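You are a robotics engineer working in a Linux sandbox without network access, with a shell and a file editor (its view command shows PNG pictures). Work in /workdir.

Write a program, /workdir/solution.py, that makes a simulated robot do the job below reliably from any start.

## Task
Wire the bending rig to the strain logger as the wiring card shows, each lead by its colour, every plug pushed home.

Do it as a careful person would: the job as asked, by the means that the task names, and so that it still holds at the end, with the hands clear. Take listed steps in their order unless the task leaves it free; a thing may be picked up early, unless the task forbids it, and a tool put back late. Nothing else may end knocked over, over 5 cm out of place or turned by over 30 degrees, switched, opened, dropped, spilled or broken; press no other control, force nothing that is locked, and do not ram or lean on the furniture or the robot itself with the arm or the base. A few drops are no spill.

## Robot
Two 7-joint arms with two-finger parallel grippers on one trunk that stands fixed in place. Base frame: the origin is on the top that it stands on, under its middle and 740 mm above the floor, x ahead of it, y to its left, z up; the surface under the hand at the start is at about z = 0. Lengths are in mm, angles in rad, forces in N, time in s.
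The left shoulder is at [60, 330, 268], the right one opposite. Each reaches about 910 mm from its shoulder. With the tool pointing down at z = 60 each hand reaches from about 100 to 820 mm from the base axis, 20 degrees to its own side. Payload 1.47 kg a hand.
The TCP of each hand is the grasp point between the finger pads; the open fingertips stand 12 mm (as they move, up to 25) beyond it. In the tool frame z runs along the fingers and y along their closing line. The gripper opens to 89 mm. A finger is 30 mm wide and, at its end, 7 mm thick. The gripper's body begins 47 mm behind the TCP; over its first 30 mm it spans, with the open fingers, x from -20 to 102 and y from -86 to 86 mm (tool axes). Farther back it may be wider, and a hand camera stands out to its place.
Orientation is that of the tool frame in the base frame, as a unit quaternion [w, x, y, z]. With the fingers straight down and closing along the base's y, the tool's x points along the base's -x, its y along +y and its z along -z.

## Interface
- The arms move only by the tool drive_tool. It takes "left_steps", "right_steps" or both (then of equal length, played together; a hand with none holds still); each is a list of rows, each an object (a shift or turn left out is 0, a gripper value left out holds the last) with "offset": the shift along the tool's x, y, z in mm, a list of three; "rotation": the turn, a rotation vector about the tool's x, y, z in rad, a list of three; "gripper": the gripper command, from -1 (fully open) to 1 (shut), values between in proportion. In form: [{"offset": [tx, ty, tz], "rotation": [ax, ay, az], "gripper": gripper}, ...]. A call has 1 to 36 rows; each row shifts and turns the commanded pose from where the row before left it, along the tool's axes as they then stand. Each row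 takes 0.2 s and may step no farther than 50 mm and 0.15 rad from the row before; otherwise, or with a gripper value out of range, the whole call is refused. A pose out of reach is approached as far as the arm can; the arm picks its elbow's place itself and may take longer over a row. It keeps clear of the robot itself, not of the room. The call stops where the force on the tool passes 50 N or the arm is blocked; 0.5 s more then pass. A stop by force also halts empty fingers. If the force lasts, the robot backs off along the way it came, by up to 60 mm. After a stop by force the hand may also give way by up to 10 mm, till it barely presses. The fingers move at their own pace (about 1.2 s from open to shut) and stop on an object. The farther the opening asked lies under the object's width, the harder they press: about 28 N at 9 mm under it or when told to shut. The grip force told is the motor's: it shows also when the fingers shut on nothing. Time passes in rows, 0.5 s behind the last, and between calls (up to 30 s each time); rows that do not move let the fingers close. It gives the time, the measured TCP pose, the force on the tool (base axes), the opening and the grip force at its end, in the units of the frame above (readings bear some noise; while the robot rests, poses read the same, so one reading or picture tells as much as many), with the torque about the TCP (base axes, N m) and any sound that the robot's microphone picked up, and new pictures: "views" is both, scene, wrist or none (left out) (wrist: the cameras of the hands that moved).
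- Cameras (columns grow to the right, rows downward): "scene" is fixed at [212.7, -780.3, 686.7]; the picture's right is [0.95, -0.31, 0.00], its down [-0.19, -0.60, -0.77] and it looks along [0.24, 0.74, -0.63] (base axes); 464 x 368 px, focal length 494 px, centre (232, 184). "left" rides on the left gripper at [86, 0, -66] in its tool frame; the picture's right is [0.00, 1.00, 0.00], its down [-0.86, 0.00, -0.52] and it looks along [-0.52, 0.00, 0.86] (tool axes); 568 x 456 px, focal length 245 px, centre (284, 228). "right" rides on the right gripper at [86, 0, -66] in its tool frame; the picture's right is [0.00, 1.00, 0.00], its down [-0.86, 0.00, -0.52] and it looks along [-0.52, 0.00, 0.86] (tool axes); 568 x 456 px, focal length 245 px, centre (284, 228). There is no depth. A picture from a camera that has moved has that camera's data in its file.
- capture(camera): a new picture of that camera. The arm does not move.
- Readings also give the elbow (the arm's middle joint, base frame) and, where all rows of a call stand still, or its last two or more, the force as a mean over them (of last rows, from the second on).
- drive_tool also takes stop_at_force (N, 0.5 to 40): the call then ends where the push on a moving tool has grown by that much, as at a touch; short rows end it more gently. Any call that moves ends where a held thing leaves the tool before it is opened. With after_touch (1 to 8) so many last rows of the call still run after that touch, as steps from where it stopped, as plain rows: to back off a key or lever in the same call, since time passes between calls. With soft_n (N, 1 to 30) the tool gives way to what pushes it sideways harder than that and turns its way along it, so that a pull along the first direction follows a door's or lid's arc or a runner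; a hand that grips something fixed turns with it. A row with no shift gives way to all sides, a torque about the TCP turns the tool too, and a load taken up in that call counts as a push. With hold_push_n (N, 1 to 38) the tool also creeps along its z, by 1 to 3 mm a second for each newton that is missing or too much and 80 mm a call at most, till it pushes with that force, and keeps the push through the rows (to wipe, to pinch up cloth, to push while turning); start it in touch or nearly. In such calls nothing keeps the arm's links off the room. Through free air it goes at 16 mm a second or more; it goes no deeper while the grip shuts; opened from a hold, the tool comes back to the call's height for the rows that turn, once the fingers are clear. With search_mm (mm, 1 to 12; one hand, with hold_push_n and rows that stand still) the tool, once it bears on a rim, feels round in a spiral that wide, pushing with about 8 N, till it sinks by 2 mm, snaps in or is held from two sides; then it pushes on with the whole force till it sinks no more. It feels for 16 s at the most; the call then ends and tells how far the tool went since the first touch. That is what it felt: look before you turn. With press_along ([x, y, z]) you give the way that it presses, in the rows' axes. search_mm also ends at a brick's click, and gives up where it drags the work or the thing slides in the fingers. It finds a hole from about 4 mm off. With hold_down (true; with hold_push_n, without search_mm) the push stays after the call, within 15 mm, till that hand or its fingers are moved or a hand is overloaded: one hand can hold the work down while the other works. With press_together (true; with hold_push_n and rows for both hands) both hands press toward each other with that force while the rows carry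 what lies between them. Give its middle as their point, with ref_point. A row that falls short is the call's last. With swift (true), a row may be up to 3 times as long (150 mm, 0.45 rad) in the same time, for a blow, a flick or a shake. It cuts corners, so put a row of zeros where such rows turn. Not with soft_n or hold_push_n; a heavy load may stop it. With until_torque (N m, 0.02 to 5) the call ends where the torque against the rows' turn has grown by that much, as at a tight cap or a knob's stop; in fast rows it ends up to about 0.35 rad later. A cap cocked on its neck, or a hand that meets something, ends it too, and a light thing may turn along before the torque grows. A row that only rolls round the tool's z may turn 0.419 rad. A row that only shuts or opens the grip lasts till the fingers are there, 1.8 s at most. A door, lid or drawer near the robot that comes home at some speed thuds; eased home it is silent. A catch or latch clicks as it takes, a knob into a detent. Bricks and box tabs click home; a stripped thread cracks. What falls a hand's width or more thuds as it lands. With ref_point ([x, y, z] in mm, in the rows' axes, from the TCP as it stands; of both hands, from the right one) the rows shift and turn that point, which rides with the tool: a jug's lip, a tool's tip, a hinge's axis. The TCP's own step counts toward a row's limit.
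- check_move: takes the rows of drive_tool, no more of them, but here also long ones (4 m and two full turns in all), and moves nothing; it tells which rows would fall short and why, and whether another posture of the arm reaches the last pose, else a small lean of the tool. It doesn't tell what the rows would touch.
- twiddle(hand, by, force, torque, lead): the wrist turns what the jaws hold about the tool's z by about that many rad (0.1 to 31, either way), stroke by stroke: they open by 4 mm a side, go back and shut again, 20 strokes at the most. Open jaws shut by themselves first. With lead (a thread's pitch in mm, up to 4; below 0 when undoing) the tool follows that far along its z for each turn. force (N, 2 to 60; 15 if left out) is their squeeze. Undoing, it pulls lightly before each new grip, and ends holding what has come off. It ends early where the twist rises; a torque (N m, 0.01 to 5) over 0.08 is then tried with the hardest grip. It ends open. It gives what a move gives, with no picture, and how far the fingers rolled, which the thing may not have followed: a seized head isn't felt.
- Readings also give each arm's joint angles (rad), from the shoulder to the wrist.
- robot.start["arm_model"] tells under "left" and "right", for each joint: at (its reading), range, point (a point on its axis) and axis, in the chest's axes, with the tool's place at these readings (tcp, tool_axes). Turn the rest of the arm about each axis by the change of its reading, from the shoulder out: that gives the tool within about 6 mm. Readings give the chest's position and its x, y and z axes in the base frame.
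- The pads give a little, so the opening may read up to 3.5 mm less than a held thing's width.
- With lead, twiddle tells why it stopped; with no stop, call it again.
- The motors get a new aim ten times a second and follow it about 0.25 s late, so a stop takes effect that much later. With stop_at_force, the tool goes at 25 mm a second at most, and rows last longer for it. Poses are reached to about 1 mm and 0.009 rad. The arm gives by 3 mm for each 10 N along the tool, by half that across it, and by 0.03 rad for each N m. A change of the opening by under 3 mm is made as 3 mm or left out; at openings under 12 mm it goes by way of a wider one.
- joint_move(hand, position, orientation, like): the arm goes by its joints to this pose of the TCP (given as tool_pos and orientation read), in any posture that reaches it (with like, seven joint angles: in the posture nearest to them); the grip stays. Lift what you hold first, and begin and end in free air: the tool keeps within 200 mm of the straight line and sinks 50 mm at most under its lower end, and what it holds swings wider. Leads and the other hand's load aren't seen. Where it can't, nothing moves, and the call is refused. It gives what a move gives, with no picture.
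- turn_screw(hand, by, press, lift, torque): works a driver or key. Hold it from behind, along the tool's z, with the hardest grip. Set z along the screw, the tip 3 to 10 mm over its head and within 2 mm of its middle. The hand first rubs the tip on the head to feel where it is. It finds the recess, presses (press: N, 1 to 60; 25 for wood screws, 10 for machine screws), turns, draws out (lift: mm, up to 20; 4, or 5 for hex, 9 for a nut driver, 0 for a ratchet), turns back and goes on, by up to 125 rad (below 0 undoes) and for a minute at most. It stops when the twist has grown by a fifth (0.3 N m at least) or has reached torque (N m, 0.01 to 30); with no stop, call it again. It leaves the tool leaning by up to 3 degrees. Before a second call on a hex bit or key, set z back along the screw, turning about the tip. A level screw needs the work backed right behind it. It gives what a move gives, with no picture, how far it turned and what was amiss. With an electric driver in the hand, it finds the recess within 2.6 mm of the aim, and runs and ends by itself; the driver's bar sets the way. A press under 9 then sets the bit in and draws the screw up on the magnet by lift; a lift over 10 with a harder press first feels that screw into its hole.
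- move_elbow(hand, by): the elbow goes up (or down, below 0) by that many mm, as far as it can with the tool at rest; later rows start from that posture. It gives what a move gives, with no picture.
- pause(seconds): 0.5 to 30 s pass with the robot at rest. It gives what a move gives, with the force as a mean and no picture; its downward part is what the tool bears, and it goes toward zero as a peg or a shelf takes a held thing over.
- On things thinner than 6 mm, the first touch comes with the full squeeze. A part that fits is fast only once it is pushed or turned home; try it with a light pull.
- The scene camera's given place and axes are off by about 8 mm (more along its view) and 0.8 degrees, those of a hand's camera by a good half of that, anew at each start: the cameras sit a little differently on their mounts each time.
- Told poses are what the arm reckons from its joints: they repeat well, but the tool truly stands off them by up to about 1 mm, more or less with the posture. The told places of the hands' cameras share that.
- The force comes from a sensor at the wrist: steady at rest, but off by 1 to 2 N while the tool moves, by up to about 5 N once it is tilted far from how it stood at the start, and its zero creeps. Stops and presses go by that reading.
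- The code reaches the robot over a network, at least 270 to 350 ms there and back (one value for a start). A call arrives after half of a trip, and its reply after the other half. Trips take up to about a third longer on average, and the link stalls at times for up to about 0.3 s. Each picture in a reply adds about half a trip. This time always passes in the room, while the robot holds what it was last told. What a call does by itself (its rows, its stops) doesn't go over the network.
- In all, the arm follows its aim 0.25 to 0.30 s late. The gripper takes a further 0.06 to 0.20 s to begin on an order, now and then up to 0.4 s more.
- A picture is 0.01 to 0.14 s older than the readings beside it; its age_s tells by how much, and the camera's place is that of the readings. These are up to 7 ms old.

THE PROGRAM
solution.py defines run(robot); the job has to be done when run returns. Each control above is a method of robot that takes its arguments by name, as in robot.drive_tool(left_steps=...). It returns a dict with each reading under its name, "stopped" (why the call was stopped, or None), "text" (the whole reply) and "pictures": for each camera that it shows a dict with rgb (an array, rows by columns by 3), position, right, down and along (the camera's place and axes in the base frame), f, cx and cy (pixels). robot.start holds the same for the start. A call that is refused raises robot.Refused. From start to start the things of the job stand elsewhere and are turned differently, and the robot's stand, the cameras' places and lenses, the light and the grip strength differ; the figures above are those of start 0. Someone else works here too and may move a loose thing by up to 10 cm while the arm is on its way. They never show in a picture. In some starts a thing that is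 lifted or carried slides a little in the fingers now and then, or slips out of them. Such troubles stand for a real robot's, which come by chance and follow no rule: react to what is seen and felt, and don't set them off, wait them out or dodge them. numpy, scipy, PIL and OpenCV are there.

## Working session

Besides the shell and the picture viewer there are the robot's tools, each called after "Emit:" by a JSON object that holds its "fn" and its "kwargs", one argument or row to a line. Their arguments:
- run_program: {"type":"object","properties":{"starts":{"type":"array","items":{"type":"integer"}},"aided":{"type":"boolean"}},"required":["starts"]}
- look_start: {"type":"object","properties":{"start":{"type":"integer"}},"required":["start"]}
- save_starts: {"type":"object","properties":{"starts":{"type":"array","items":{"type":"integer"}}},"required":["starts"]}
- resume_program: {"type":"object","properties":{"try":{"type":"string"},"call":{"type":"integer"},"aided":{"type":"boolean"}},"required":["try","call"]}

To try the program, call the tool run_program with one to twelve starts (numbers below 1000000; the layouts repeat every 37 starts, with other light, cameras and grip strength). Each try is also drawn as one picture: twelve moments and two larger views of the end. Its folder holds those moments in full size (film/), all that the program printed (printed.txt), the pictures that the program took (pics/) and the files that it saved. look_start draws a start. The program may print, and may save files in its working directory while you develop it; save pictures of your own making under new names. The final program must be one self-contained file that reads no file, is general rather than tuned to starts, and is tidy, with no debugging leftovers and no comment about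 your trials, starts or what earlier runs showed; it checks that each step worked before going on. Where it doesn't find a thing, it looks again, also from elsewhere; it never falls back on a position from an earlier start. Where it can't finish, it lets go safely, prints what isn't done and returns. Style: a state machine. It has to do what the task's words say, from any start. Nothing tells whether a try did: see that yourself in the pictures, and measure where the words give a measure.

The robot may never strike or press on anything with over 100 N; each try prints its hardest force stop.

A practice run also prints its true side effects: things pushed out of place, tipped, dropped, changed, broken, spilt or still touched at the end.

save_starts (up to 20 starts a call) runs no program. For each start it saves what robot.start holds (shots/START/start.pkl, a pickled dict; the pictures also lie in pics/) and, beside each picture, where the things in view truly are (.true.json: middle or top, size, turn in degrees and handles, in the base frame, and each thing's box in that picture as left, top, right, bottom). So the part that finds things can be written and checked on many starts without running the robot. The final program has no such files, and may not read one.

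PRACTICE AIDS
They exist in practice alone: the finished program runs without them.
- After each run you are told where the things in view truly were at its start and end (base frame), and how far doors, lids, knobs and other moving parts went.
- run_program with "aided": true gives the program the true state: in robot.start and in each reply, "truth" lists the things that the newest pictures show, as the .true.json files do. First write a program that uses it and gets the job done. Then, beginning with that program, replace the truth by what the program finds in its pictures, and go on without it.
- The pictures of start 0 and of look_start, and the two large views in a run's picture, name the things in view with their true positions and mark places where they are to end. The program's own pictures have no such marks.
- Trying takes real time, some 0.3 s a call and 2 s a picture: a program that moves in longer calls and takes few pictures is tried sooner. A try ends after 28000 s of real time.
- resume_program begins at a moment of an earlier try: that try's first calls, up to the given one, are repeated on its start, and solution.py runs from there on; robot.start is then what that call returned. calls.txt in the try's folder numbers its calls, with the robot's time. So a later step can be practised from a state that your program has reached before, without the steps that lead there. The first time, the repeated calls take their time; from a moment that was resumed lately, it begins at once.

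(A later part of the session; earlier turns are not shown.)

```bash
cd /workdir && sed -n 1,420p parts/60_job.py
```

```text
# ---------------------------------------------------------------- the job

# Viewpoints of a hand: x, y toward its own side, z, yaw toward its own side and lean in degrees.
SEARCH_POINTS = ((300, 180, 220, 0, 25), (250, 140, 260, 0, 30), (340, 280, 240, 5, 25), (380, 120, 240, 0, 30))
SURVEY_POINTS = ((370, 200, 285, 0, -15), (320, 380, 250, 90, -10), (320, 200, 250, 80, -10), (300, 170, 280, 0, -15))
REST_POINT = (380, 240, 290, 0, 0)
UNWINDING_POINT = (330, 220, 320, 0, 0)
# The same, but x and y count from the middle of the instrument's front.
CALIBRATION_POINTS = ((-110, 0, 170, 0, 20), (-75, 55, 110, -8, 30), (-80, -55, 110, 0, 30), (-110, -10, 125, 60, 15),
                      (-90, -100, 125, 45, 10), (-90, 0, 100, 30, 3), (-70, 20, 110, 0, 4))
# For the card: how far back and aside from over the logger, z and lean.
CARD_POINTS = ((40, 0, 330, 45), (0, 0, 340, 45), (0, -70, 380, 40), (20, 70, 380, 40), (80, 0, 330, 48),
               (40, -200, 360, 42), (40, -300, 360, 42))
# Where a pin feels for its hole: to the left of and above the place where the hole was seen.
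PROBES = ((0, 0), (0, 1.5), (0, -1.5), (1.4, 0), (-1.4, 0), (0, 3), (0, -3), (1.3, 1.7), (-1.3, 1.7), (1.3, -1.7),
          (-1.3, -1.7), (0, 4.5), (0, -4.5), (2.8, 0.8), (-2.8, 0.8), (2.8, -0.8), (-2.8, -0.8))

CRUISE_HEIGHT = 110.0
HAUL_HEIGHT = 85.0
HOIST_HEIGHT = 570.0    # a lead that is held this high hangs free
SNAG_FORCE = 9.0
EMPTY_GRIP = 1.2        # fingers that shut farther hold nothing
ENTERED_GAP = 7.5       # a plug that shows less of its pin is in the hole
HOME_GAP = 1.7          # a plug that shows more of its pin is not home
SURE_SCORE = 0.63       # a plug that shows less clearly may be something else
NO_GRASP_RISK = 10.0    # in the units of a grasp's cost: of a plug that can't be taken where it lies
COVERED_RISK = 6.0      # and of one that will come under a finished lead
MOST_SETBACKS = 20      # for each lead
MOST_INTERRUPTIONS = 20


class State(Enum):
    FIND_INSTRUMENTS = auto()
    READ_CARD = auto()
    SURVEY = auto()
    CHOOSE = auto()
    SHIFT = auto()
    PICK = auto()
    CARRY = auto()
    GIVE_BACK = auto()
    INSERT = auto()
    PRESS_HOME = auto()
    UNPLUG = auto()
    HOIST = auto()
    PUT_DOWN = auto()
    INSPECT = auto()
    RECOVER = auto()
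    FINISH = auto()


def viewpoint(hand, x, y, z, yaw, lean, instrument=None):
    side = SIDE[hand]
    if instrument is None:
        return Pose(np.array([x, side * y, z], float), tool_axes(side * deg(yaw), deg(lean)))
    return Pose(instrument.point(x, side * y, z), tool_axes(instrument.yaw + side * deg(yaw), deg(lean)))


class Job:
    """Each state is the method of its name, which returns the next state."""

    def __init__(self, robot):
        self.robot = robot
        self.arms = Arms(robot)
        self.bench = Bench()
        self.chosen = []
        self.held = {}
        self.setbacks = Counter()
        self.awkward = None     # the end whose plug is to be shifted or unplugged
        self.shifts = Counter()  # of each end since the last plug went in
        self.hoisted = None     # the colour of the lead that was last laid out afresh
        self.interruptions = 0
        self.phantoms = []

    def run(self):
        state = State.FIND_INSTRUMENTS
        while state and self.interruptions <= MOST_INTERRUPTIONS + 5:
            trace('STATE', state.name)
            try:
                state = getattr(self, state.name.lower())()
            except (Interrupted, self.robot.Refused):
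                self.interruptions += 1
                state = State.RECOVER
        self.report()

    # ------------------------------------------------------------ getting about

    def route(self, hand, goal, lowest=CRUISE_HEIGHT):
        """Up, across and down to goal, as high as it takes to pass over what stands between."""
        start = self.arms.pose(hand)
        opening, margin = (14, 25) if hand in self.held else (30, 12)
        half_turn = turn((wrist_turn(hand, goal.yaw) - wrist_turn(hand, start.yaw)) / 2 * UP)
        for floor in np.arange(lowest, 330, 15):
            up, over = (pose.at_height(max(pose.pos[2], floor)) for pose in (start, goal))
            half = Pose(up.pos, half_turn @ up.axes).steps_to(Pose(over.pos, half_turn.T @ over.axes), 999, 9, 2)[0]
            if all(self.bench.clearance(pose, opening) > margin
                   for pose in [up, *up.steps_to(half, 20), *half.steps_to(over, 20)]):
                break
        return [up, half, over, goal]

    def travel(self, goals, openings=None):
        self.arms.move({hand: self.route(hand, goal) for hand, goal in goals.items()}, openings=openings)

    def haul(self, goals, lowest=HAUL_HEIGHT):
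        """Travels with a lead: slowly, and no farther if its cord catches."""
        self.arms.move({hand: self.route(hand, goal, lowest) for hand, goal in goals.items()}, stop_at_force=SNAG_FORCE)

    def make_room(self, hand, poses):
        """Takes the other hand aside if it is near where this one will work."""
        other = OTHER[hand]
        needed = max(SIDE[other] * pose.pos[1] for pose in poses) + 300
        if other not in self.held and SIDE[other] * self.arms.pose(other).pos[1] < needed:
            aside = np.clip(needed + 30, 300, 640)
            self.travel({other: viewpoint(other, 420 - 0.3 * aside, aside, 300, 20, 0)})

    def clear_above(self, pose):
        while self.bench.clearance(pose, 30) < 14:
            pose = pose.shifted(5 * UP)
        return pose

    def look_from(self, hand, pose, opening=20):
        self.make_room(hand, [pose])
        self.travel({hand: self.clear_above(pose)}, {hand: opening})
        return self.arms.look(hand)

    def let_go(self, hand, opening):
        self.held.pop(hand, None)
        self.arms.grip(hand, opening)
        self.arms.withdraw(hand, self.arms.pose(hand).shifted(45 * UP))

    def rise(self, hand):
        """Draws an empty hand slowly up. A cord that has caught on the fingers is given slack till it comes off."""
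        arms, low = self.arms, self.arms.pose(hand)
        for opening in (0, 50, 0):
            if low.pos[2] > 220 or not arms.feel(hand, arms.pose(hand).at_height(230), gently=0):
                return
            slack = 40 * unit(arms.force(hand) * FLAT)
            trace('HOOKED', hand, arms.pose(hand).pos, arms.force(hand))
            arms.feel(hand, self.clear_above(arms.pose(hand).shifted(slack).at_height(60)), gently=0, force=SNAG_FORCE)
            arms.grip(hand, opening)

    def untwist(self):
        """Brings the arms, whose hands are high and face ahead, into their best posture."""
        for hand in filter(self.arms.twisted, HANDS):
            with suppress(self.robot.Refused):
                self.arms.unwind(hand, viewpoint(hand, *UNWINDING_POINT))
                trace('UNWOUND', hand, self.arms.readings[hand + "_joint angles"])

    def work_free(self, hand):
        """Takes an arm that has stuck at a joint's stop a little way to where it can rise again."""
        pose = self.arms.pose(hand)
        outward = 40 * unit(pose.pos * FLAT - [SHOULDER[0], SIDE[hand] * SHOULDER[1], 0])
        for turned, shift in itertools.product(deg([0, 25, -25]), (0, outward)):
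            goal = self.clear_above(Pose(pose.pos + shift + 20 * UP, tool_axes(pose.yaw + turned)))
            if self.arms.reaches(hand, [goal, goal.shifted(60 * UP)]):
                self.arms.feel(hand, goal, gently=0, force=SNAG_FORCE)
                trace('worked free', hand, turned, shift, self.arms.readings[hand + "_joint angles"])
                return

    # ------------------------------------------------------------ the instruments and the card

    def find_instruments(self):
        self.untwist()
        greenness = {}
        for hand in HANDS:
            for point in SEARCH_POINTS:
                view = self.look_from(hand, viewpoint(hand, *point), FULL_OPENING)
                places = [place for rings, place in socket_rows(view)
                          if rings.min() > 0.2 and SIDE[hand] * place[1] > 0]
                if places:
                    self.bench.instruments[hand] = Instrument("logger", places[0])
                    greenness[hand] = front_greenness(view, places[0])
                    break
            else:
                return State.FINISH
        self.bench.instruments[max(greenness, key=greenness.get)].kind = "rig"
        for hand in HANDS:
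            self.calibrate_hand(hand)
        return State.READ_CARD

    def calibrate_hand(self, hand):
        """Finds how the hand's camera sits, and where its instrument stands, from several views of the rings."""
        instrument, views, seen, miss = self.bench.instruments[hand], [], [], np.inf
        for point in CALIBRATION_POINTS:
            pose = self.clear_above(viewpoint(hand, *point, instrument))
            if self.arms.reaches(hand, self.route(hand, pose)):
                views.append(self.look_from(hand, pose))
                seen += ring_sightings(views[-1], instrument, range(SOCKETS), 12)
                if seen:
                    self.arms.mounts[hand], instrument.place, miss = calibrate(seen, instrument, self.arms.mounts[hand])
        trace('cal', hand, len(views), len(seen), miss, self.arms.mounts[hand] * [1, 1, 1, 57, 57, 57], instrument.place * [1, 1, 57.3])
        if len(seen) < 12 or miss > 0.8:
            raise Interrupted("the sockets were not seen well")
        instrument.labels = label_pictures(views, instrument)

    def locate(self, view, instrument):
        free = self.bench.free_sockets(instrument)
        return track(view, instrument, free) or relocate(view, instrument, free)

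    def check_instruments(self):
        """Looks for an instrument anew if none of the latest views shows it in its place."""
        for hand, instrument in self.bench.instruments.items():
            if not self.bench.in_place(instrument):
                for point in SEARCH_POINTS:
                    if self.locate(self.look_from(hand, viewpoint(hand, *point), FULL_OPENING), instrument):
                        break
                trace('PIC relocated', hand, instrument.place * [1, 1, 57.3])

    def read_card(self):
        """Reads the card from one place after another till the readings together leave no doubt."""
        instruments = self.bench.instruments
        hand = next(hand for hand in HANDS if instruments[hand].kind == "logger")
        x, y = min(instruments[hand].place[0] + 70, 450), SIDE[hand] * instruments[hand].place[1]
        readings, sureness = [], 0.0
        for back, aside, z, lean in CARD_POINTS:
            view = self.look_from(hand, viewpoint(hand, x - back, y + aside, z, 0, lean), FULL_OPENING)
            if (reading := card_reading(view, instruments.values())) is not None:
                readings.append(reading)
                sockets, _, leads = zip(*map(best_pairing, np.sum(readings, axis=0)))
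                sureness = min(leads)
            trace('PIC card', len(readings), '%.3f' % sureness)
            if sureness > 0.07:
                break
        if sureness < 0.02:
            return State.FINISH
        self.bench.ends = [End(colour, instruments[side], int(pairing[number]), side)
                           for number, colour in enumerate(COLOURS) for side, pairing in zip(instruments, sockets)]
        trace('wiring', [(e.colour[0], e.socket) for e in self.bench.ends], dev_save(self))
        return State.SURVEY

    # ------------------------------------------------------------ finding and choosing plugs

    def open_ends(self):
        return [end for end in self.bench.ends if not end.socketed and self.setbacks[end.colour] < MOST_SETBACKS]

    def survey(self):
        """Looks for the loose plugs from two places, and from further ones while any is missing."""
        wanted = Counter(end.colour for end in self.open_ends())
        if not wanted:
            return State.INSPECT
        self.bench.views, sighted = [], {colour: [] for colour in wanted}
        for number, point in enumerate(SURVEY_POINTS):
            self.travel({hand: viewpoint(hand, *point) for hand in HANDS}, dict.fromkeys(HANDS, 20))
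            for hand in HANDS:
                self.arms.raise_elbow(hand)
                view = self.arms.look(hand)
                trace('PIC survey')
                self.bench.views.append(view)
                for colour in wanted:
                    sighted[colour] += lying_plugs(view, colour, self.bench.solids(), view.pos, 380)
            best = {colour: self.likeliest(sighted[colour])[:count] for colour, count in wanted.items()}
            if number == 0:
                self.untwist()
            elif all(len(plugs) == wanted[colour] and plugs[-1].score > SURE_SCORE for colour, plugs in best.items()):
                break
        self.check_instruments()
        for colour, plugs in best.items():
            ends = [end for end in self.open_ends() if end.colour == colour]
            for end in ends:
                end.plug = max(plugs, key=lambda plug: SIDE[end.hand] * plug.along(60)[1], default=None)
                if end.plug and len(plugs) < len(ends) and SIDE[end.hand] * end.plug.along(60)[1] < 0:
                    end.plug = None
            trace('seen', colour, [e.plug and (*e.plug.centre[:2].round().astype(int).tolist(), round(e.plug.yaw * 57.3), round(e.plug.score * 100)) for e in ends])
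        return State.CHOOSE

    def likeliest(self, plugs):
        """The distinct plugs among these sightings that can be of one lead; those count less where none was found."""
        def credit(plug):
            return plug.score - 0.08 * sum(np.linalg.norm(plug.centre - spot) < 12 for spot in self.phantoms)

        plugs = [plug for plug in plugs if credit(plug) > 0.45 and not self.bench.behind_instruments(plug.centre)]
        plugs = distinct(sorted(plugs, key=credit, reverse=True))
        return [plug for plug in plugs if np.linalg.norm(plug.centre - plugs[0].centre) < LEAD_LENGTH + 25]

    def urgency(self, colour):
        """A lead that is begun, lies on top or near the instruments goes early, one that has given trouble late."""
        ends = self.bench.lead(colour)
        distance = np.mean([self.bench.instrument_distance(end.plug.centre) for end in ends if end.plug])
        begun = colour == self.hoisted or any(end.socketed for end in ends)
        return 100 * begun - 0.03 * distance - 4 * self.setbacks[colour]

    def choose(self):
        """Has plugs shifted that lie badly or would come under a finished lead; then takes the next lead."""
        bench = self.bench
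        lying = [end for end in self.open_ends() if end.plug]
        if not lying:
            return State.INSPECT
        bench.plan_order({end.colour: self.urgency(end.colour) for end in lying})
        first = bench.order[0]
        trace('lead', first, ''.join(c[0] for c in bench.order))
        lying.sort(key=lambda end: (bench.order.index(end.colour), -bench.awkwardness(end)))
        options = {end: self.first_in_reach(bench.barrel_grasps(end)) for end in lying if end.colour == first}
        grasps = list(filter(None, options.values()))
        for end, grasp in options.items():
            trace('choose', end.colour, end.hand, grasp and (grasp.hand, grasp.opening, round(float(grasp.cost), 2)), bench.instrument_distance(end.plug.centre))
            if not grasp:
                end.bad_places.append(end.plug.centre)
            if self.shifts[end] < (4 if grasps else 9) and self.plan_shift(end, grasp.cost if grasp else NO_GRASP_RISK):
                return State.SHIFT
        untaken = [end for end in bench.lead(first) if not end.socketed and not options.get(end)]
        if not grasps or any(not self.shifts[end] for end in untaken) and self.setbacks[first] < 3:
            return self.after_setback(first)
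        in_the_way = (end for end in lying[len(options):] if self.shifts[end] < 3 and bench.covered(end, first))
        if not untaken and any(self.plan_shift(end, COVERED_RISK) for end in in_the_way):
            return State.SHIFT
        for end in untaken:
            end.plug = None     # its lead is hoisted by the other plug
        apart = sum(SIDE[grasp.hand] * grasp.pose.pos[1] for grasp in grasps)
        self.chosen = grasps if apart > 280 and all(grasp.hand == grasp.end.hand for grasp in grasps) else grasps[:1]
        return State.PICK

    def after_setback(self, colour):
        """A plug of that lead can't be had. It is sought again; then the other plug is drawn out to hoist it by."""
        self.setbacks[colour] += 3
        self.hoisted = None
        self.awkward = next((end for end in self.bench.lead(colour) if end.socketed), None)
        return State.UNPLUG if self.awkward and 6 <= self.setbacks[colour] <= 15 else State.SURVEY

    def hover(self, grasp):
        return self.clear_above(grasp.pose.shifted(70 * UP))

    def first_in_reach(self, grasps):
        """The best grasp that the arm gets to. Doubtful ones count only once the lead has given trouble."""
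        return next((grasp for grasp in grasps[:8] if grasp.cost < max(self.setbacks[grasp.end.colour] - 5, 4.5)
                     and self.arms.reaches(grasp.hand, [*self.route(grasp.hand, self.hover(grasp)), grasp.pose])), None)

    def plan_shift(self, end, risk):
        """Chooses a grasp on a plug, its cord or the lead's other plug to move it by, if that lessens its risk."""
        bench, partner = self.bench, self.bench.partner(end)
        if risk < 1 + self.shifts[end]:
            return False
        choices = [bench.end_grasps(end)]
        if end.plug.score > SURE_SCORE:
            choices += [bench.cord_grasps(end), bench.end_grasps(partner) if partner.plug else []]
        awkwardness, profits = bench.awkwardness(end), {}
        for grasp in filter(None, map(self.first_in_reach, choices)):
            unexplained = max(4 * risk - awkwardness, 0) * (grasp.end is end)
            share = (bench.best_shift(grasp, end)[1] + unexplained - 4) / max(awkwardness, 4 * risk)
            profits[grasp] = risk * min(share, 1) - (grasp.cost - 1) - (grasp.end is partner) - 0.3 * self.shifts[end]
        trace('shift options', end.colour, end.hand, round(float(awkwardness)), [(g.kind, g.end.hand[0], g.hand[0], round(float(g.cost), 1), round(float(c), 1)) for g, c in profits.items()])
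        best = max(profits, key=profits.get, default=None)
        self.awkward, self.chosen = end, [best]
        return bool(best) and profits[best] > min(10 - self.setbacks[end.colour], 0) * (risk == NO_GRASP_RISK)

    # ------------------------------------------------------------ taking hold

    def approach(self):
        if len(self.chosen) == 1:
            self.make_room(self.chosen[0].hand, [self.chosen[0].pose])
        self.travel({grasp.hand: self.hover(grasp) for grasp in self.chosen},
                    {grasp.hand: grasp.opening for grasp in self.chosen})

    def look_closer(self, grasp):
        """The grasp, corrected by a look from just above; None if the plug is not there any more."""
        end, view = grasp.end, self.arms.look(grasp.hand)
        plugs = [plug for plug in lying_plugs(view, end.colour, self.bench.solids(), end.plug.centre, 50)
                 if plug.score > 0.42]
        trace('PIC close', end.colour, grasp.hand, [((p.centre - end.plug.centre)[:2], round(wrap(p.yaw - end.plug.yaw) * 57), round(p.score * 100)) for p in plugs[:2]])
        if not plugs:
            self.phantoms.append(end.plug.centre)
            return None
        end.plug = max(plugs, key=lambda plug: plug.score - 0.004 * np.linalg.norm(plug.along(15) - end.plug.along(15)))
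        self.bench.views.append(view)
        options = self.bench.barrel_grasps(end) if grasp.kind == "barrel" else self.bench.end_grasps(end)
        return next((option for option in options if option.hand == grasp.hand
                     and abs(wrap(option.pose.yaw - grasp.pose.yaw)) < deg(40)), None)

    def take(self, grasp):
        """Feels its way down and shuts the fingers; True if they then hold what they should, just off the table."""
        arms, hand, width = self.arms, grasp.hand, GRIP_WIDTH[grasp.kind]
        arms.move({hand: [self.hover(grasp)]}, 15, {hand: grasp.opening})
        touched = arms.feel(hand, grasp.pose.shifted(-4 * UP), gently=14)
        trace('down', grasp.end.colour, hand, grasp.kind, 'cost', grasp.cost, 'touched', touched, 'off', arms.pose(hand).pos - grasp.pose.pos, arms.force(hand))
        if arms.pose(hand).pos[2] - grasp.pose.pos[2] < {"barrel": 4.0, "ends": 7.0, "cord": 2.0}[grasp.kind]:
            arms.move({hand: [arms.pose(hand).shifted(0.8 * touched * UP)]})
            gap = arms.grip(hand, width - 4 if grasp.kind == "ends" else 0)
            trace('gap', gap, arms.force(hand), arms.pose(hand).pos[2])
            if grasp.kind != "cord" and gap < width - 3:
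                self.phantoms.append(grasp.end.plug.centre)
            elif EMPTY_GRIP < gap < width + 1.3:
                self.hold(grasp, grasp.end.plug)
                arms.move({hand: [grasp.pose.shifted(7 * UP)]}, 4)
                return True
        self.let_go(hand, grasp.opening)
        self.rise(hand)
        return False

    def hold(self, grasp, plug):
        """Notes that the hand, where it stands, has taken hold of that plug."""
        pose = grasp.pose = self.arms.pose(grasp.hand)
        grasp.plug = grasp.taken = Plug(pose.to_tool(plug.centre) * [1, 0, 1], unit(plug.axis @ pose.axes * [1, 0, 1]))
        self.held[grasp.hand] = grasp

    def note_miss(self, grasp):
        self.bench.missed.append(grasp)
        self.setbacks[grasp.end.colour] += 1

    def count_shift(self):
        self.shifts[self.awkward] += 1
        self.setbacks[self.awkward.colour] += self.shifts[self.awkward] > 3

    def shift(self):
        """Moves a plug that can't be taken by its barrel, or would be in the way, to a better place."""
        self.approach()
        arms, grasp = self.arms, self.chosen[0]
        hand = grasp.hand
        if grasp.kind == "ends":
            grasp = self.look_closer(grasp)
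        if not grasp or not self.take(grasp):
            self.note_miss(self.chosen[0])
            return State.SURVEY
        self.count_shift()
        move = self.bench.best_shift(grasp, self.awkward)[0]
        lift = (55 if self.bench.crosses_arch(grasp, move) else 14) * UP
        trace('shift by', move, 'from', grasp.pose.pos, 'lift', lift[2])
        self.make_room(hand, [grasp.pose.shifted(move)])
        way = [grasp.pose.shifted(stage + lift) for stage in (0, *detours(grasp, move))]
        if arms.drive(arms.rows({hand: way}, 5), stop_at_force=6):
            trace('CAUGHT', arms.pose(hand).pos, arms.force(hand))
```

```bash
cd /workdir && sed -n 420,800p parts/60_job.py
```

```text
            trace('CAUGHT', arms.pose(hand).pos, arms.force(hand))
            self.note_miss(grasp)
            arms.move({hand: arms.pose(hand).steps_to(grasp.pose.shifted(7 * UP), 30)[:1]}, 10)
        self.set_down(grasp)
        return State.SURVEY

    def set_down(self, grasp):
        """Lowers what is held straight to the table and leaves it there."""
        self.arms.feel(grasp.hand, self.arms.pose(grasp.hand).at_height(grasp.pose.pos[2] + 1), gently=8)
        self.let_go(grasp.hand, grasp.opening)
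        self.rise(grasp.hand)

    def pick(self):
        """Takes both plugs of a lead before lifting either, so that neither is dragged about."""
        self.approach()
        for planned in self.chosen:
            grasp = self.look_closer(planned)
            if not grasp or not self.take(grasp):
                self.note_miss(planned)
                for other in list(self.held.values()):
                    self.set_down(other)
                return State.SURVEY
        with suppress(Slipped):
            self.draw_clear()
        return State.CARRY

    def draw_clear(self):
        """Backs the held plugs' pins from under any cord, lifts them and brings them in front of the instruments."""
        ways = {}
        for hand, grasp in self.held.items():
            instrument, pose = grasp.end.instrument, self.arms.pose(hand)
            backed = pose.shifted(-22 * heading(pose.yaw))
            if self.bench.clearance(backed, 14) > 4 and self.arms.reaches(hand, [backed]):
                pose = backed
            out = -max(instrument.local(pose.pos)[0] + 55, 0) * instrument.inward
            ways[hand] = [pose, pose.shifted(40 * UP), pose.shifted(40 * UP + out)]
        self.arms.move(ways, stop_at_force=SNAG_FORCE)

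    # ------------------------------------------------------------ plugging in

    def lost(self, grasp):
        return self.arms.opening(grasp.hand) < GRIP_WIDTH[grasp.kind] - 3

    def forget_lost(self):
        for hand, grasp in list(self.held.items()):
            if self.lost(grasp):
                trace('LOST', hand, grasp.end.colour, self.arms.opening(hand))
                self.setbacks[grasp.end.colour] += 1
                grasp.end.plug = None
                self.let_go(hand, 26)

    def before_socket(self, grasp, distance):
        seat = grasp.end.seat()
        return grasp.pose_for(seat.along(BARREL_END - PIN_TIP - distance), seat.yaw, grasp.tilt)

    def over_socket(self, grasp):
        """Where a held plug waits and is looked at; on every other try nearer the instrument's middle."""
        instrument = grasp.end.instrument
        aside = -55 * (grasp.tries % 2) * np.sign(instrument.socket_offset(grasp.end.socket)) * leftward(instrument.yaw)
        return self.clear_above(self.before_socket(grasp, 30).shifted(aside).at_height(CRUISE_HEIGHT))

    def choose_tilt(self, grasp):
        """Takes the best tilt with which the arm gets to the socket and away again."""
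        tilts = self.bench.tilts(grasp.end, grasp.hand)
        for grasp.tilt in [*tilts[:3], tilts[0]]:
            home = self.before_socket(grasp, BARREL_END - PIN_TIP)
            way = [*self.route(grasp.hand, self.over_socket(grasp)), home, home.shifted(60 * UP)]
            if self.arms.reaches(grasp.hand, way):
                break
        trace('tilt', grasp.end.colour, grasp.hand, np.degrees(grasp.tilt), np.degrees(tilts[:3]))

    def unfinished(self):
        """The plugs that are in their sockets but not home."""
        return [end for end in self.bench.ends
                if end.socketed and not end.home and self.setbacks[end.colour] < MOST_SETBACKS + 4]

    def carry(self):
        """Brings what is held over its socket; a second hand waits aside if the sockets are close."""
        self.forget_lost()
        if not self.held:
            return State.PRESS_HOME if self.unfinished() else State.SURVEY
        for grasp in self.held.values():
            partner = self.bench.partner(grasp.end)
            if not (partner.socketed or partner.plug):
                return State.HOIST
            if grasp.tilt is None:
                self.choose_tilt(grasp)
        goals = {hand: self.over_socket(grasp) for hand, grasp in self.held.items()}
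        first = next(iter(goals))
        if len(goals) == 2:
            second = goals[OTHER[first]]
            lacking = max(250 - (goals["left"].pos - goals["right"].pos)[1], 0)
            goals[OTHER[first]] = self.clear_above(second.shifted(-SIDE[first] * lacking * leftward(second.yaw)))
        else:
            self.make_room(first, goals.values())
        try:
            self.haul(goals)
        except Slipped:
            self.interruptions += 1
            return State.CARRY
        except Interrupted:
            trace('SNAG', [self.arms.force(h) for h in goals], [self.arms.pose(h).pos for h in goals])
            return State.GIVE_BACK
        return State.INSERT

    def give_back(self):
        """Lays one plug of a lead that has caught back where it was taken, to draw the lead out by the other."""
        self.haul({hand: grasp.pose.shifted(10 * UP) for hand, grasp in self.held.items()}, lowest=0)
        grasps = list(self.held.values())
        grasp = grasps[self.setbacks[grasps[0].end.colour] % len(grasps)]
        self.note_miss(grasp)
        self.set_down(grasp)
        grasp.end.plug, self.awkward = None, self.bench.partner(grasp.end)
        return State.UNPLUG if self.awkward.socketed else State.CARRY

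    def fit_to_insert(self, view, grasp):
        """Whether the right plug is held, with no other cord, and so that the hand can bring it to its seat."""
        seat, colour = grasp.end.seat(), grasp.end.colour
        hand = grasp.pose_for(seat.centre, seat.yaw, grasp.tilt).to_base(gripper_surface(14))
        plug = Plug(view.tool.to_base(grasp.plug.centre), view.tool.axes @ grasp.plug.axis)
        trace('fit', plug_colour(view, plug), fouled(view, colour, plug), self.bench.instrument_distance(hand).min())
        return (plug_colour(view, plug) == colour and not fouled(view, colour, plug)
                and grasp.plug.centre[2] < FINGERTIP + 0.5 and self.bench.instrument_distance(hand).min() > -6)

    def gap(self, grasp):
        """How far the tip of a held plug's pin is from where it will be when the plug is home."""
        tip = self.arms.pose(grasp.hand).to_base(grasp.plug.along(PIN_TIP))
        return grasp.end.gap(tip) + PIN_TIP

    def enter_hole(self, grasp):
        """Feels for the hole with the pin, where it should be and then round about; True if the pin is in."""
        arms, hand, instrument = self.arms, grasp.hand, grasp.end.instrument
        arms.move({hand: [self.before_socket(grasp, 14).at_height(arms.pose(hand).pos[2] - 10),
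                          self.before_socket(grasp, 7)]}, 10)
        for left, up in PROBES[:5 + 6 * grasp.tries]:
            offset = left * leftward(instrument.yaw) + up * UP
            arms.move({hand: [self.before_socket(grasp, 4).shifted(offset)]})
            arms.feel(hand, self.before_socket(grasp, BARREL_END - PIN_TIP).shifted(offset), gently=20, force=6)
            gap = self.gap(grasp)
            trace('feel', (left, up), gap, arms.force(hand))
            if gap > ENTERED_GAP and "snap" not in arms.heard:
                gap -= arms.push(hand, instrument.inward, most=9.5, room=gap - ENTERED_GAP)[1]
            if self.lost(grasp):
                return False
            if gap < ENTERED_GAP or "snap" in arms.heard:
                return True
            trace('RIM', gap)
            arms.move({hand: [arms.pose(hand).shifted((self.gap(grasp) - 20) * instrument.inward)]}, 3)
        return False

    def insert(self):
        """Checks the socket's place and the hold on the plug, feels the pin into the hole and pushes it home."""
        arms = self.arms
        self.forget_lost()
        if not self.held:
            return State.CARRY
        hand, grasp = next(iter(self.held.items()))
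        end, view = grasp.end, arms.look(hand)
        expected = end.seat().centre
        located = self.locate(view, end.instrument)
        seen = held_plug(view, grasp.taken)
        trace('PIC held', end.colour, hand, 'track', located, end.seat().centre - expected, 'hold', grasp.taken.centre, 'seen', seen.centre, np.degrees(np.arcsin(seen.axis[2])), seen.score, 'gap', arms.opening(hand), dev_hold(end.colour, arms.pose(hand)))
        grasp.plug = seen if seen.score > 0.38 and grasp.tries % 2 == 0 else grasp.taken
        if np.linalg.norm(end.seat().centre - expected) > 8:
            return State.CARRY
        if not self.fit_to_insert(view, grasp):
            self.setbacks[end.colour] += 1
            return State.PUT_DOWN
        arms.heard = ""
        if not (located and self.enter_hole(grasp)):
            self.setbacks[end.colour] += 1
            grasp.tries += 1
            return State.CARRY if grasp.tries < 3 else State.PUT_DOWN
        if "snap" not in arms.heard:
            arms.push(hand, end.instrument.inward, most=22, room=np.clip(self.gap(grasp), 3, 10) + 0.5)
        end.socketed, end.home, end.plug = True, "snap" in arms.heard, None
        self.shifts.clear()
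        trace('INSERTED', end.colour, end.hand, end.home, arms.force(hand))
        self.let_go(hand, 26)
        return State.CARRY

    def look_at_socket(self, end, aside=0):
        """A view from above the socket; None if the instrument is not to be found in it."""
        left = end.instrument.socket_offset(end.socket) + aside
        outward = max(15 - np.degrees(wrist_room(end.hand, end.seat(), 0)), 0)
        pose = viewpoint(end.hand, -20, SIDE[end.hand] * left + outward, 140, outward, 0, end.instrument)
        view = self.look_from(end.hand, pose, 70)
        return view if self.locate(view, end.instrument) else None

    def press_home(self):
        """Presses a plug that did not snap in from behind, where it can't slide through the fingers."""
        end = self.unfinished()[0]
        self.setbacks[end.colour] += 2
        plug = self.look_at_plug(end)
        if not plug:
            return State.CARRY
        gap = end.gap(plug.centre)
        if end.presses >= 2 and gap > HOME_GAP:
            self.awkward = end
            return State.UNPLUG
        end.presses += 1
        if self.grip_socketed(end, plug, BOOT_GRIP_POINT) > 5:
            force, _ = self.push_steadied(end, plug.axis, most=37, room=gap + 5)
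            end.home = "snap" in self.arms.heard or force > 30 and gap < HOME_GAP
            trace('PRESSED', end.colour, end.hand, end.home, force)
        self.let_go(end.hand, 24)
        return State.CARRY

    def unplug(self):
        """Draws a plug out again: one that will not go home, or one whose lead's other plug is out of reach."""
        arms, end = self.arms, self.awkward
        hand, end.presses = end.hand, 0
        plug = self.look_at_plug(end)
        if not plug:
            return State.CARRY
        if self.grip_socketed(end, plug, GRIP_POINT) > 11:
            pose = arms.pose(hand)
            self.hold(Grasp(end, "barrel", hand, pose, 26, 0, tilt=0.0), plug)
            if self.push_steadied(end, -plug.axis, most=30, room=16)[1] > 14:
                end.socketed = end.home = False
                arms.withdraw(hand, pose.shifted(-30 * plug.axis))
                trace('UNPLUGGED', end.colour, hand, arms.opening(hand))
                return State.PUT_DOWN if self.bench.partner(end).socketed else State.HOIST
        self.let_go(hand, 24)
        return State.CARRY

    def look_at_plug(self, end):
        """The plug in that end's socket. If there is none to be seen, that is looked into."""
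        view = self.look_at_socket(end)
        plug = view and socketed_plug(view, end.colour, end.seat())
        trace('PIC press', end.colour, end.hand, plug and end.gap(plug.centre))
        if not plug:
            self.judge(end)
        return plug

    def grip_socketed(self, end, plug, grip_point):
        """Shuts the fingers on a plug in its socket and returns their opening; 0 if they did not get there."""
        axes = tool_axes(plug.yaw, GRIP_LEAN, self.bench.tilts(end, end.hand)[0])
        pose = Pose.placing(grip_point, plug.centre, axes)
        self.travel({end.hand: pose.shifted(40 * UP - 3 * plug.axis)}, {end.hand: 24})
        if self.arms.feel(end.hand, pose, gently=0, force=6):
            return 0
        opening = self.arms.grip(end.hand, 0)
        end.socketed = opening > EMPTY_GRIP
        return opening

    def push_steadied(self, end, way, most, room):
        """Pushes or pulls a socketed plug while the other hand keeps the light logger from sliding."""
        other = OTHER[end.hand]
        clear = end.instrument.kind == "logger" and self.steady(other, end)
        self.arms.heard = ""
        outcome = self.arms.push(end.hand, way, most, room)
        if clear:
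            self.arms.withdraw(other, clear)
        return outcome

    def steady(self, hand, end):
        """Holds the logger down near that end's socket. Returns the pose to withdraw to, or None."""
        logger, side = end.instrument, SIDE[hand]
        axes = tool_axes(logger.yaw + side * np.pi / 2, deg(-38))
        for aside, depth in ((55, 65), (80, 75), (110, 85)):
            left = np.clip(logger.socket_offset(end.socket) + side * aside, -125, 125)
            pose = Pose.placing(np.array([-15, 0, FINGERTIP]), logger.point(depth, left, LOGGER_HEIGHT), axes)
            near, clear = pose.shifted(15 * UP), pose.shifted(15 * UP - 90 * axes[:, 2])
            way = [*self.route(hand, clear), near]
            if self.arms.reaches(hand, [*way, pose]):
                self.arms.move({hand: way}, 25, {hand: 25})
                if self.arms.feel(hand, pose.shifted(-8 * UP), gently=20):
                    self.arms.hold_down(hand, 25)
                trace('STEADY', aside, self.arms.pose(hand).pos - pose.pos, self.arms.force(hand))
                return clear
        trace('NO STEADY')
        return None

    def hoist(self):
        """Lifts a lead by one plug till the other hangs clear of all that it lay among, and lays it out afresh."""
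        hand, grasp = next(iter(self.held.items()))
        grasp.end, far = sorted(self.bench.lead(grasp.end.colour), key=lambda end: end.hand != hand)
        self.setbacks[far.colour] += 2
        self.hoisted, far.plug, side = far.colour, None, SIDE[hand]
        self.shifts.clear()
        spots = np.array([(x, -side * 50, PLUG_RADIUS) for x in range(140, 281, 10)])
        x = spots[np.argmin(self.bench.place_costs(far, spots, np.full(len(spots), -side * np.pi / 2))
                            + self.bench.dangers(far, spots)), 0]
        top = viewpoint(hand, x, 50, HOIST_HEIGHT, 90, 0)
        self.make_room(hand, [top])
        with suppress(Interrupted):
            self.haul({hand: top})
        trace('PIC hoisted', hand, self.arms.pose(hand).pos, self.arms.force(hand), self.arms.call("capture", camera="scene") and '')
        self.haul_to_free_place(grasp, np.array([290, side * 430, 0]))
        self.set_down(grasp)
        return State.CARRY

    def put_down(self):
        """Lays one held plug in a free place, to be taken afresh."""
        self.forget_lost()
        if self.held:
            grasp = next(iter(self.held.values()))
            try:
                if grasp.tilt is not None:
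                    self.haul_to_free_place(grasp, grasp.end.seat().along(-120))
                    self.note_miss(grasp)
            finally:
                self.set_down(grasp)
        return State.CARRY

    def haul_to_free_place(self, grasp, near):
        """Brings a held plug over the best place about that point, with its pin toward the hand's side."""
        yaw = SIDE[grasp.hand] * deg(75)
        grasp.end.plug = Plug(near * FLAT + PLUG_RADIUS * UP, heading(yaw))
        grasp.pose = grasp.pose_for(grasp.end.plug.centre, yaw)
        grasp.pose = grasp.pose.shifted(self.bench.best_shift(grasp, grasp.end)[0])
        goal = self.clear_above(grasp.pose.shifted(55 * UP))
        self.make_room(grasp.hand, [goal])
        self.haul({grasp.hand: goal})

    def recover(self):
        """After a move that went wrong: frees the wrists, has what is held laid down and draws the hands up."""
        for hand in HANDS:
            if hand not in self.held:
                self.arms.grip(hand, max(self.arms.opening(hand), 24))
            if self.arms.at_stop(hand):
                self.work_free(hand)
        if self.held:
            return State.PUT_DOWN
        for hand in HANDS:
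            self.rise(hand)
            pose = self.arms.pose(hand)
            self.arms.feel(hand, pose.shifted(60 * unit(viewpoint(hand, *REST_POINT).pos - pose.pos)), gently=0)
        if self.interruptions > MOST_INTERRUPTIONS:
            return State.FINISH
        return State.CARRY if self.bench.ends else State.FIND_INSTRUMENTS

    # ------------------------------------------------------------ the end

    def inspect(self):
        """Looks at every socket, more closely if it is not as believed, and takes up again what is amiss."""
        for hand in HANDS:
            ends = sorted((end for end in self.bench.ends if end.hand == hand), key=lambda end: end.socket)
            for group in (ends[:3], ends[3:]):
                view = self.look_at_socket(group[1])
                trace('PIC inspect', hand, bool(view))
                for end in group:
                    if not self.as_believed(view, end):
                        self.judge(end)
        if self.unfinished():
            return State.PRESS_HOME
        return self.after_setback(self.open_ends()[0].colour) if self.open_ends() else State.FINISH

    @staticmethod
    def as_believed(view, end):
        plug = view and socketed_plug(view, end.colour, end.seat())
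        trace('  seat', end.colour, end.home, plug and end.gap(plug.centre), plug and plug.score)
        return end.home and end.gap(plug.centre) < HOME_GAP if plug else not end.socketed

    def judge(self, end):
        """Settles by closer looks whether a doubtful plug is home, only started or not in its socket."""
        views = list(filter(None, (self.look_at_socket(end, aside) for aside in (-12, 12))))
        gaps = [end.gap(plug.centre) for view in views if (plug := socketed_plug(view, end.colour, end.seat()))]
        trace('judge', end.colour, end.hand, len(views), gaps)
        if views:
            end.socketed = bool(gaps)
            end.home = end.home and end.socketed and np.mean(gaps) < HOME_GAP

    def finish(self):
        if self.bench.instruments:
            self.travel({hand: viewpoint(hand, *REST_POINT) for hand in HANDS})
        return None

    def report(self):
        if not self.bench.ends:
            print("Not done: no lead is plugged in, as the instruments or the wiring card could not be made out.")
        for end in self.bench.ends:
            if not end.home:
                print(f"Not done: the {end.colour} lead is not home in the {end.instrument.kind}'s "
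                      f"socket {end.socket + 1} from the left.")


def run(robot):
    Job(robot).run()
```

View /workdir/tmp/m.png

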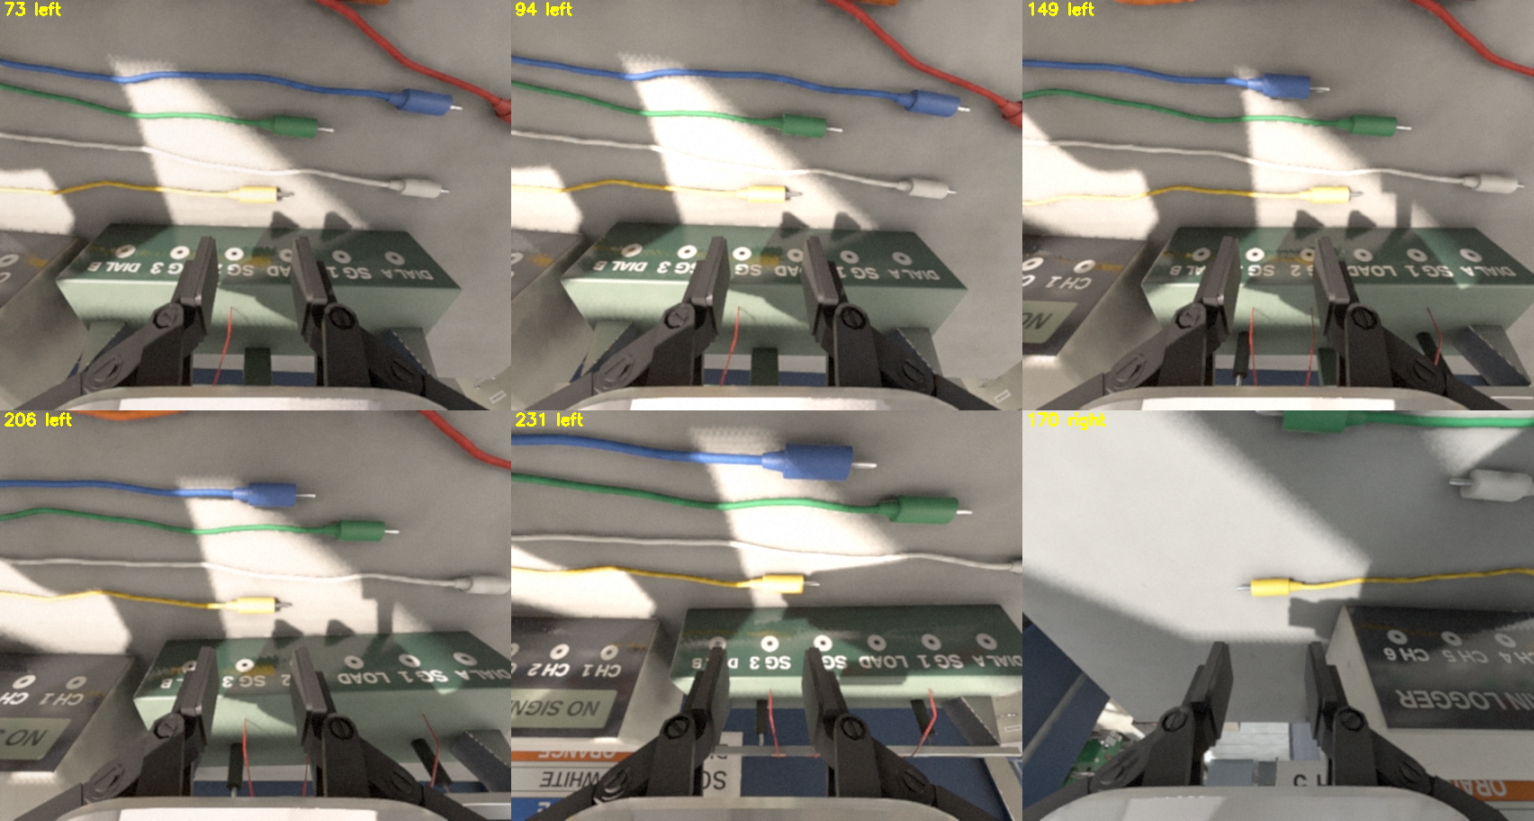

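```bash
cd /workdir && cat dset.py t_det2.py t_det3.py t_sun.py; ls runs | tr '\n' ' '; cat build.sh final.py keep.sh
```

```text
import pickle,glob,re,sys,cv2,numpy as np,json
import glob as _g
def load_parts(names=None):
    G={'__name__':'sol'}
    import types
    m=types.ModuleType('sol'); sys.modules['sol']=m
    src=''.join(open(f).read() for f in sorted(_g.glob('/workdir/parts/[0-9]*.py')))
    m.__dict__['trace']=lambda *a:None
    open('/workdir/tmp/_all.py','w').write(src)
    exec(compile(src,'/workdir/tmp/_all.py','exec'),m.__dict__); return m
S=load_parts()
from scipy.spatial.transform import Rotation
def log(run):
    L=[];f=open(run+'/log.pkl','rb')
    while True:
        try: L.append(pickle.load(f))
        except EOFError: break
    return L
def pose(r,h):
    w,x,y,z=r[h+'_orientation']; return S.Pose(np.array(r[h+'_tool_pos'],float),Rotation.from_quat([x,y,z,w]).as_matrix())
def views(run,mounts=None,ks=None):
    "list of dict(k,hand,view,truth,tag)"
    L=log(run); tags={}
    for l in open(run+'/out.txt'):
        m=re.match(r'\[(\d+) \d+\] PIC (.*?)( left| right|$)',l)
        if m: tags[int(m[1])]=m[2]
    if mounts is None:
        try: mounts=pickle.load(open(run+'/cal.pkl','rb'))[0]
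        except Exception: mounts={h:np.zeros(6) for h in S.HANDS}
    out=[];rd={}
    for k,(n,kw,r) in enumerate(L):
        rd.update(r)
        for c,p in (r.get('pictures') or {}).items():
            if c=='scene' or ks is not None and k not in ks: continue
            f=sorted(glob.glob(run+'/pix/*_%s.png'%c),key=lambda s:int(s.split('/')[-1].split('_')[0]))[p['idx']]
            p=dict(p,rgb=cv2.imread(f)[...,::-1])
            out.append(dict(k=k,hand=c,view=S.View(p,pose(rd,c),rd[c+'_finger_gap'],mounts[c]),truth=r.get('truth'),tag=tags.get(k,''),file=f))
    return out
def insts(run):
    pl=pickle.load(open(run+'/cal.pkl','rb'))[1]
    return [S.Instrument('rig',pl['left']),S.Instrument('logger',pl['right'])]
RUNS=['/workdir/runs/010_start%d'%i for i in (1,2,3,5,6,7,12,13,16,19,24,26)]
np.set_printoptions(precision=1,suppress=True,linewidth=200)
import os; os.environ['OMP_NUM_THREADS']=os.environ['OPENBLAS_NUM_THREADS']='1'
from dset import *
import collections
from multiprocessing import Pool
W={'green':(0,1),'red':(1,0),'yellow':(2,3),'blue':(3,2),'white':(4,5),'orange':(5,4)}
def one(r):
    cv2.setNumThreads(1); I=insts(r); seen=collections.defaultdict(dict); out=[]
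    for l in open(r+'/out.txt'):
        m=re.match(r'\[(\d+) \d+\] seen (\w+) (.*)',l)
        if m: seen[int(m[1])][m[2]]=eval(m[3])
    K=list(seen)
    for n,k in enumerate(K):
        if n%2 and all(p and p[3]>=66 for ps in seen[k].values() for p in ps): continue
        solids=[c for i in I for c in i.corners()]+[S.End(c,i,s,'').seat().corners() for c in W if len(seen[k].get(c,[]))<2 for i,s in zip(I,W[c])]
        for d in views(r,ks=range(k-13,k+1)):
            if d['tag']!='survey' or n and d['k']<=K[n-1]: continue
            v=d['view']
            for c in seen[k]:
                good=[p for p in seen[k][c] if p and p[3]>=66]; sure=len(good)==len(seen[k][c])
                if not sure: good+=[p for j in K[max(n-4,0):n+6] for p in seen[j].get(c,[]) if p and p[3]>=66]
                for f in S.lying_plugs(v,c,solids,v.pos,380):
                    if f.score<.4: continue
                    back=S.follow_cord(v,c,S.Plug(f.along(4),-f.axis),60)[1].mean()
                    out.append(dict(r=r[9:],k=d['k'],c=c,p=f.centre[:2],s=f.score,back=back,sure=sure,true=any(np.hypot(*(f.centre[:2]-p[:2]))<14 for p in good),px=v.project(f.centre),file=d['file'],
                      burnt=(v.sample(v.rgb,f.centre+np.outer([-13,13],S.leftward(f.yaw))).min(-1)>245).mean()))
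    return out
if __name__=='__main__':
    O=sum(Pool(2).map(one,sorted(glob.glob('runs/%s_*'%sys.argv[1])),1),[]); pickle.dump(O,open('tmp/det2.pkl','wb'))
import pickle,numpy as np,collections
O=pickle.load(open('tmp/det2.pkl','rb'))
for c in ['red','orange','yellow','green','blue','white']:
    T=[o['s'] for o in O if o['c']==c and o['true']]; F=[o for o in O if o['c']==c and not o['true'] and o['sure']]
    print(c,len(T),np.percentile(T,[5,25,50]).round(2),'false',len(F),[sum(o['s']>t for o in F) for t in(.45,.55,.6,.63)],[(o['r'][:12],o['k'],o['p'].round().tolist(),round(o['s'],2)) for o in sorted(F,key=lambda o:-o['s'])[:4] if o['s']>.55])
from dset import *
import collections
P=collections.defaultdict(list)
for r in sorted(glob.glob('runs/03[23]_*')):
    seen=collections.defaultdict(dict)
    for l in open(r+'/out.txt'):
        m=re.match(r'\[(\d+) \d+\] seen (\w+) (.*)',l)
        if m: seen[int(m[1])][m[2]]=eval(m[3])
    K=list(seen); ks=[k for k0 in K[::2] for k in range(k0-11,k0+1)]
    for d in views(r,ks=set(ks)):
        if d['tag']!='survey': continue
        k=min(k for k in K if k>=d['k']); v=d['view']
        for c in ('red','orange','yellow'):
            L=[p for p in seen[k].get(c,[]) if p and p[3]>66]
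            if c=='orange' and 'start45' in r and k<300: L.append((344,299,83,99))
            for p in L:
                pts=np.r_[p[:2],7]+np.outer(np.arange(-9,10,3),S.heading(np.radians(p[2])))
                if v.sample(v.unhidden,pts).min()>.99 and v.grain(pts[0])<1.7:
                    x=np.median(v.sample(v.rgb,pts),0)
                    if x[0]>235 and np.ptp(x)>25: P[c].append(x)
im=np.full((768,768,3),255,np.uint8)
for c,b in zip(('red','orange','yellow'),[(0,0,255),(200,0,0),(0,170,0)]):
    print(c,len(P[c]))
    for x in P[c]: cv2.circle(im,(int(3*x[1]),767-int(3*x[2])),3 if x[0]>248 else 1,b,1)
for t in range(0,256,50): cv2.putText(im,str(t),(3*t,765),0,.5,0); cv2.putText(im,str(t),(0,767-3*t),0,.5,0)
cv2.imwrite('tmp/m.png',im); pickle.dump(P,open('tmp/sun.pkl','wb'))
004_start0 005_start0 005_start37 006_start0 007_start0 008_start0 008_start111 008_start37 008_start74 009_start0 009_start111 009_start37 009_start74 010_start1 010_start12 010_start13 010_start16 010_start19 010_start2 010_start24 010_start26 010_start3 010_start5 010_start6 010_start7 011_start0 012_start0 012_start1 012_start12 012_start5 013_start1 014_start5 015_start12 016_start5 017_start5 018_start12 019_start0 019_start1 019_start12 019_start2 019_start3 019_start4 019_start5 019_start6 019_start7 019_start8 020_start10 020_start11 020_start13 020_start14 020_start2 020_start3 020_start4 020_start6 020_start7 020_start9 021_start3 022_start3 023_start3 024_start3 025_start13 026_start0 026_start1 026_start12 026_start13 026_start15 026_start16 026_start23 026_start3 026_start5 026_start8 027_start13 027_start17 027_start18 027_start19 027_start20 027_start21 027_start22 027_start23 027_start24 027_start5 028_start13 029_start370002 029_start37023 029_start41 029_start44 029_start47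 029_start50 029_start555006 029_start59 029_start63 029_start740009 029_start74025 029_start925011 030_start41 030_start47 030_start50 030_start555006 031_start44 032_start38 032_start40 032_start44 032_start45 032_start47 032_start49 032_start50 032_start52 032_start555006 032_start74025 033_start42 033_start45 033_start51 033_start53 033_start54 033_start55 033_start56 033_start57 033_start58 033_start60 033_start61 033_start87 034_start3700 034_start3701 034_start3702 034_start3703 034_start3704 034_start3706 034_start3709 034_start3711 034_start3712 034_start3715 034_start3722 034_start54 035_start3707 035_start3708 035_start3710 035_start3714 035_start3717 035_start3720 036_start27 036_start28 036_start29 036_start30 036_start31 036_start32 036_start33 036_start34 036_start35 036_start36 037_start139772 037_start205504 037_start271282 037_start33 037_start337023 037_start34 037_start402776 037_start468510 037_start534262 037_start600017 037_start665775 037_start74013 #!/bin/sh
# dev build: with traces and recorder
cd /workdir; cat parts/[0-9]*.py parts/dev_rec.py > solution.py; python3 -m pyflakes solution.py 2>/dev/null; python3 -c "import solution"
# parts -> final program without the development lines.  final.py [target]
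import glob,re,sys
src=''.join(open(f).read() for f in sorted(glob.glob('parts/[0-9]*.py')))
src=''.join(l for l in src.splitlines(True) if not re.match(r'\s*trace\(',l))
assert not re.search(r'\btrace\(|dev_',src)
open(sys.argv[1] if len(sys.argv)>1 else 'solution.py','w').write(src)
print(len(src.splitlines()),'lines; long:',[(n+1,len(l)) for n,l in enumerate(src.splitlines()) if len(l)>120])
#!/bin/sh
# keeps a run's pictures under another folder name
for r in runs/$1_start*; do [ -d $r/pics -a ! -L $r/pics ] && mkdir -p $r/pix && cp $r/pics/*.png $r/pix/; done
```

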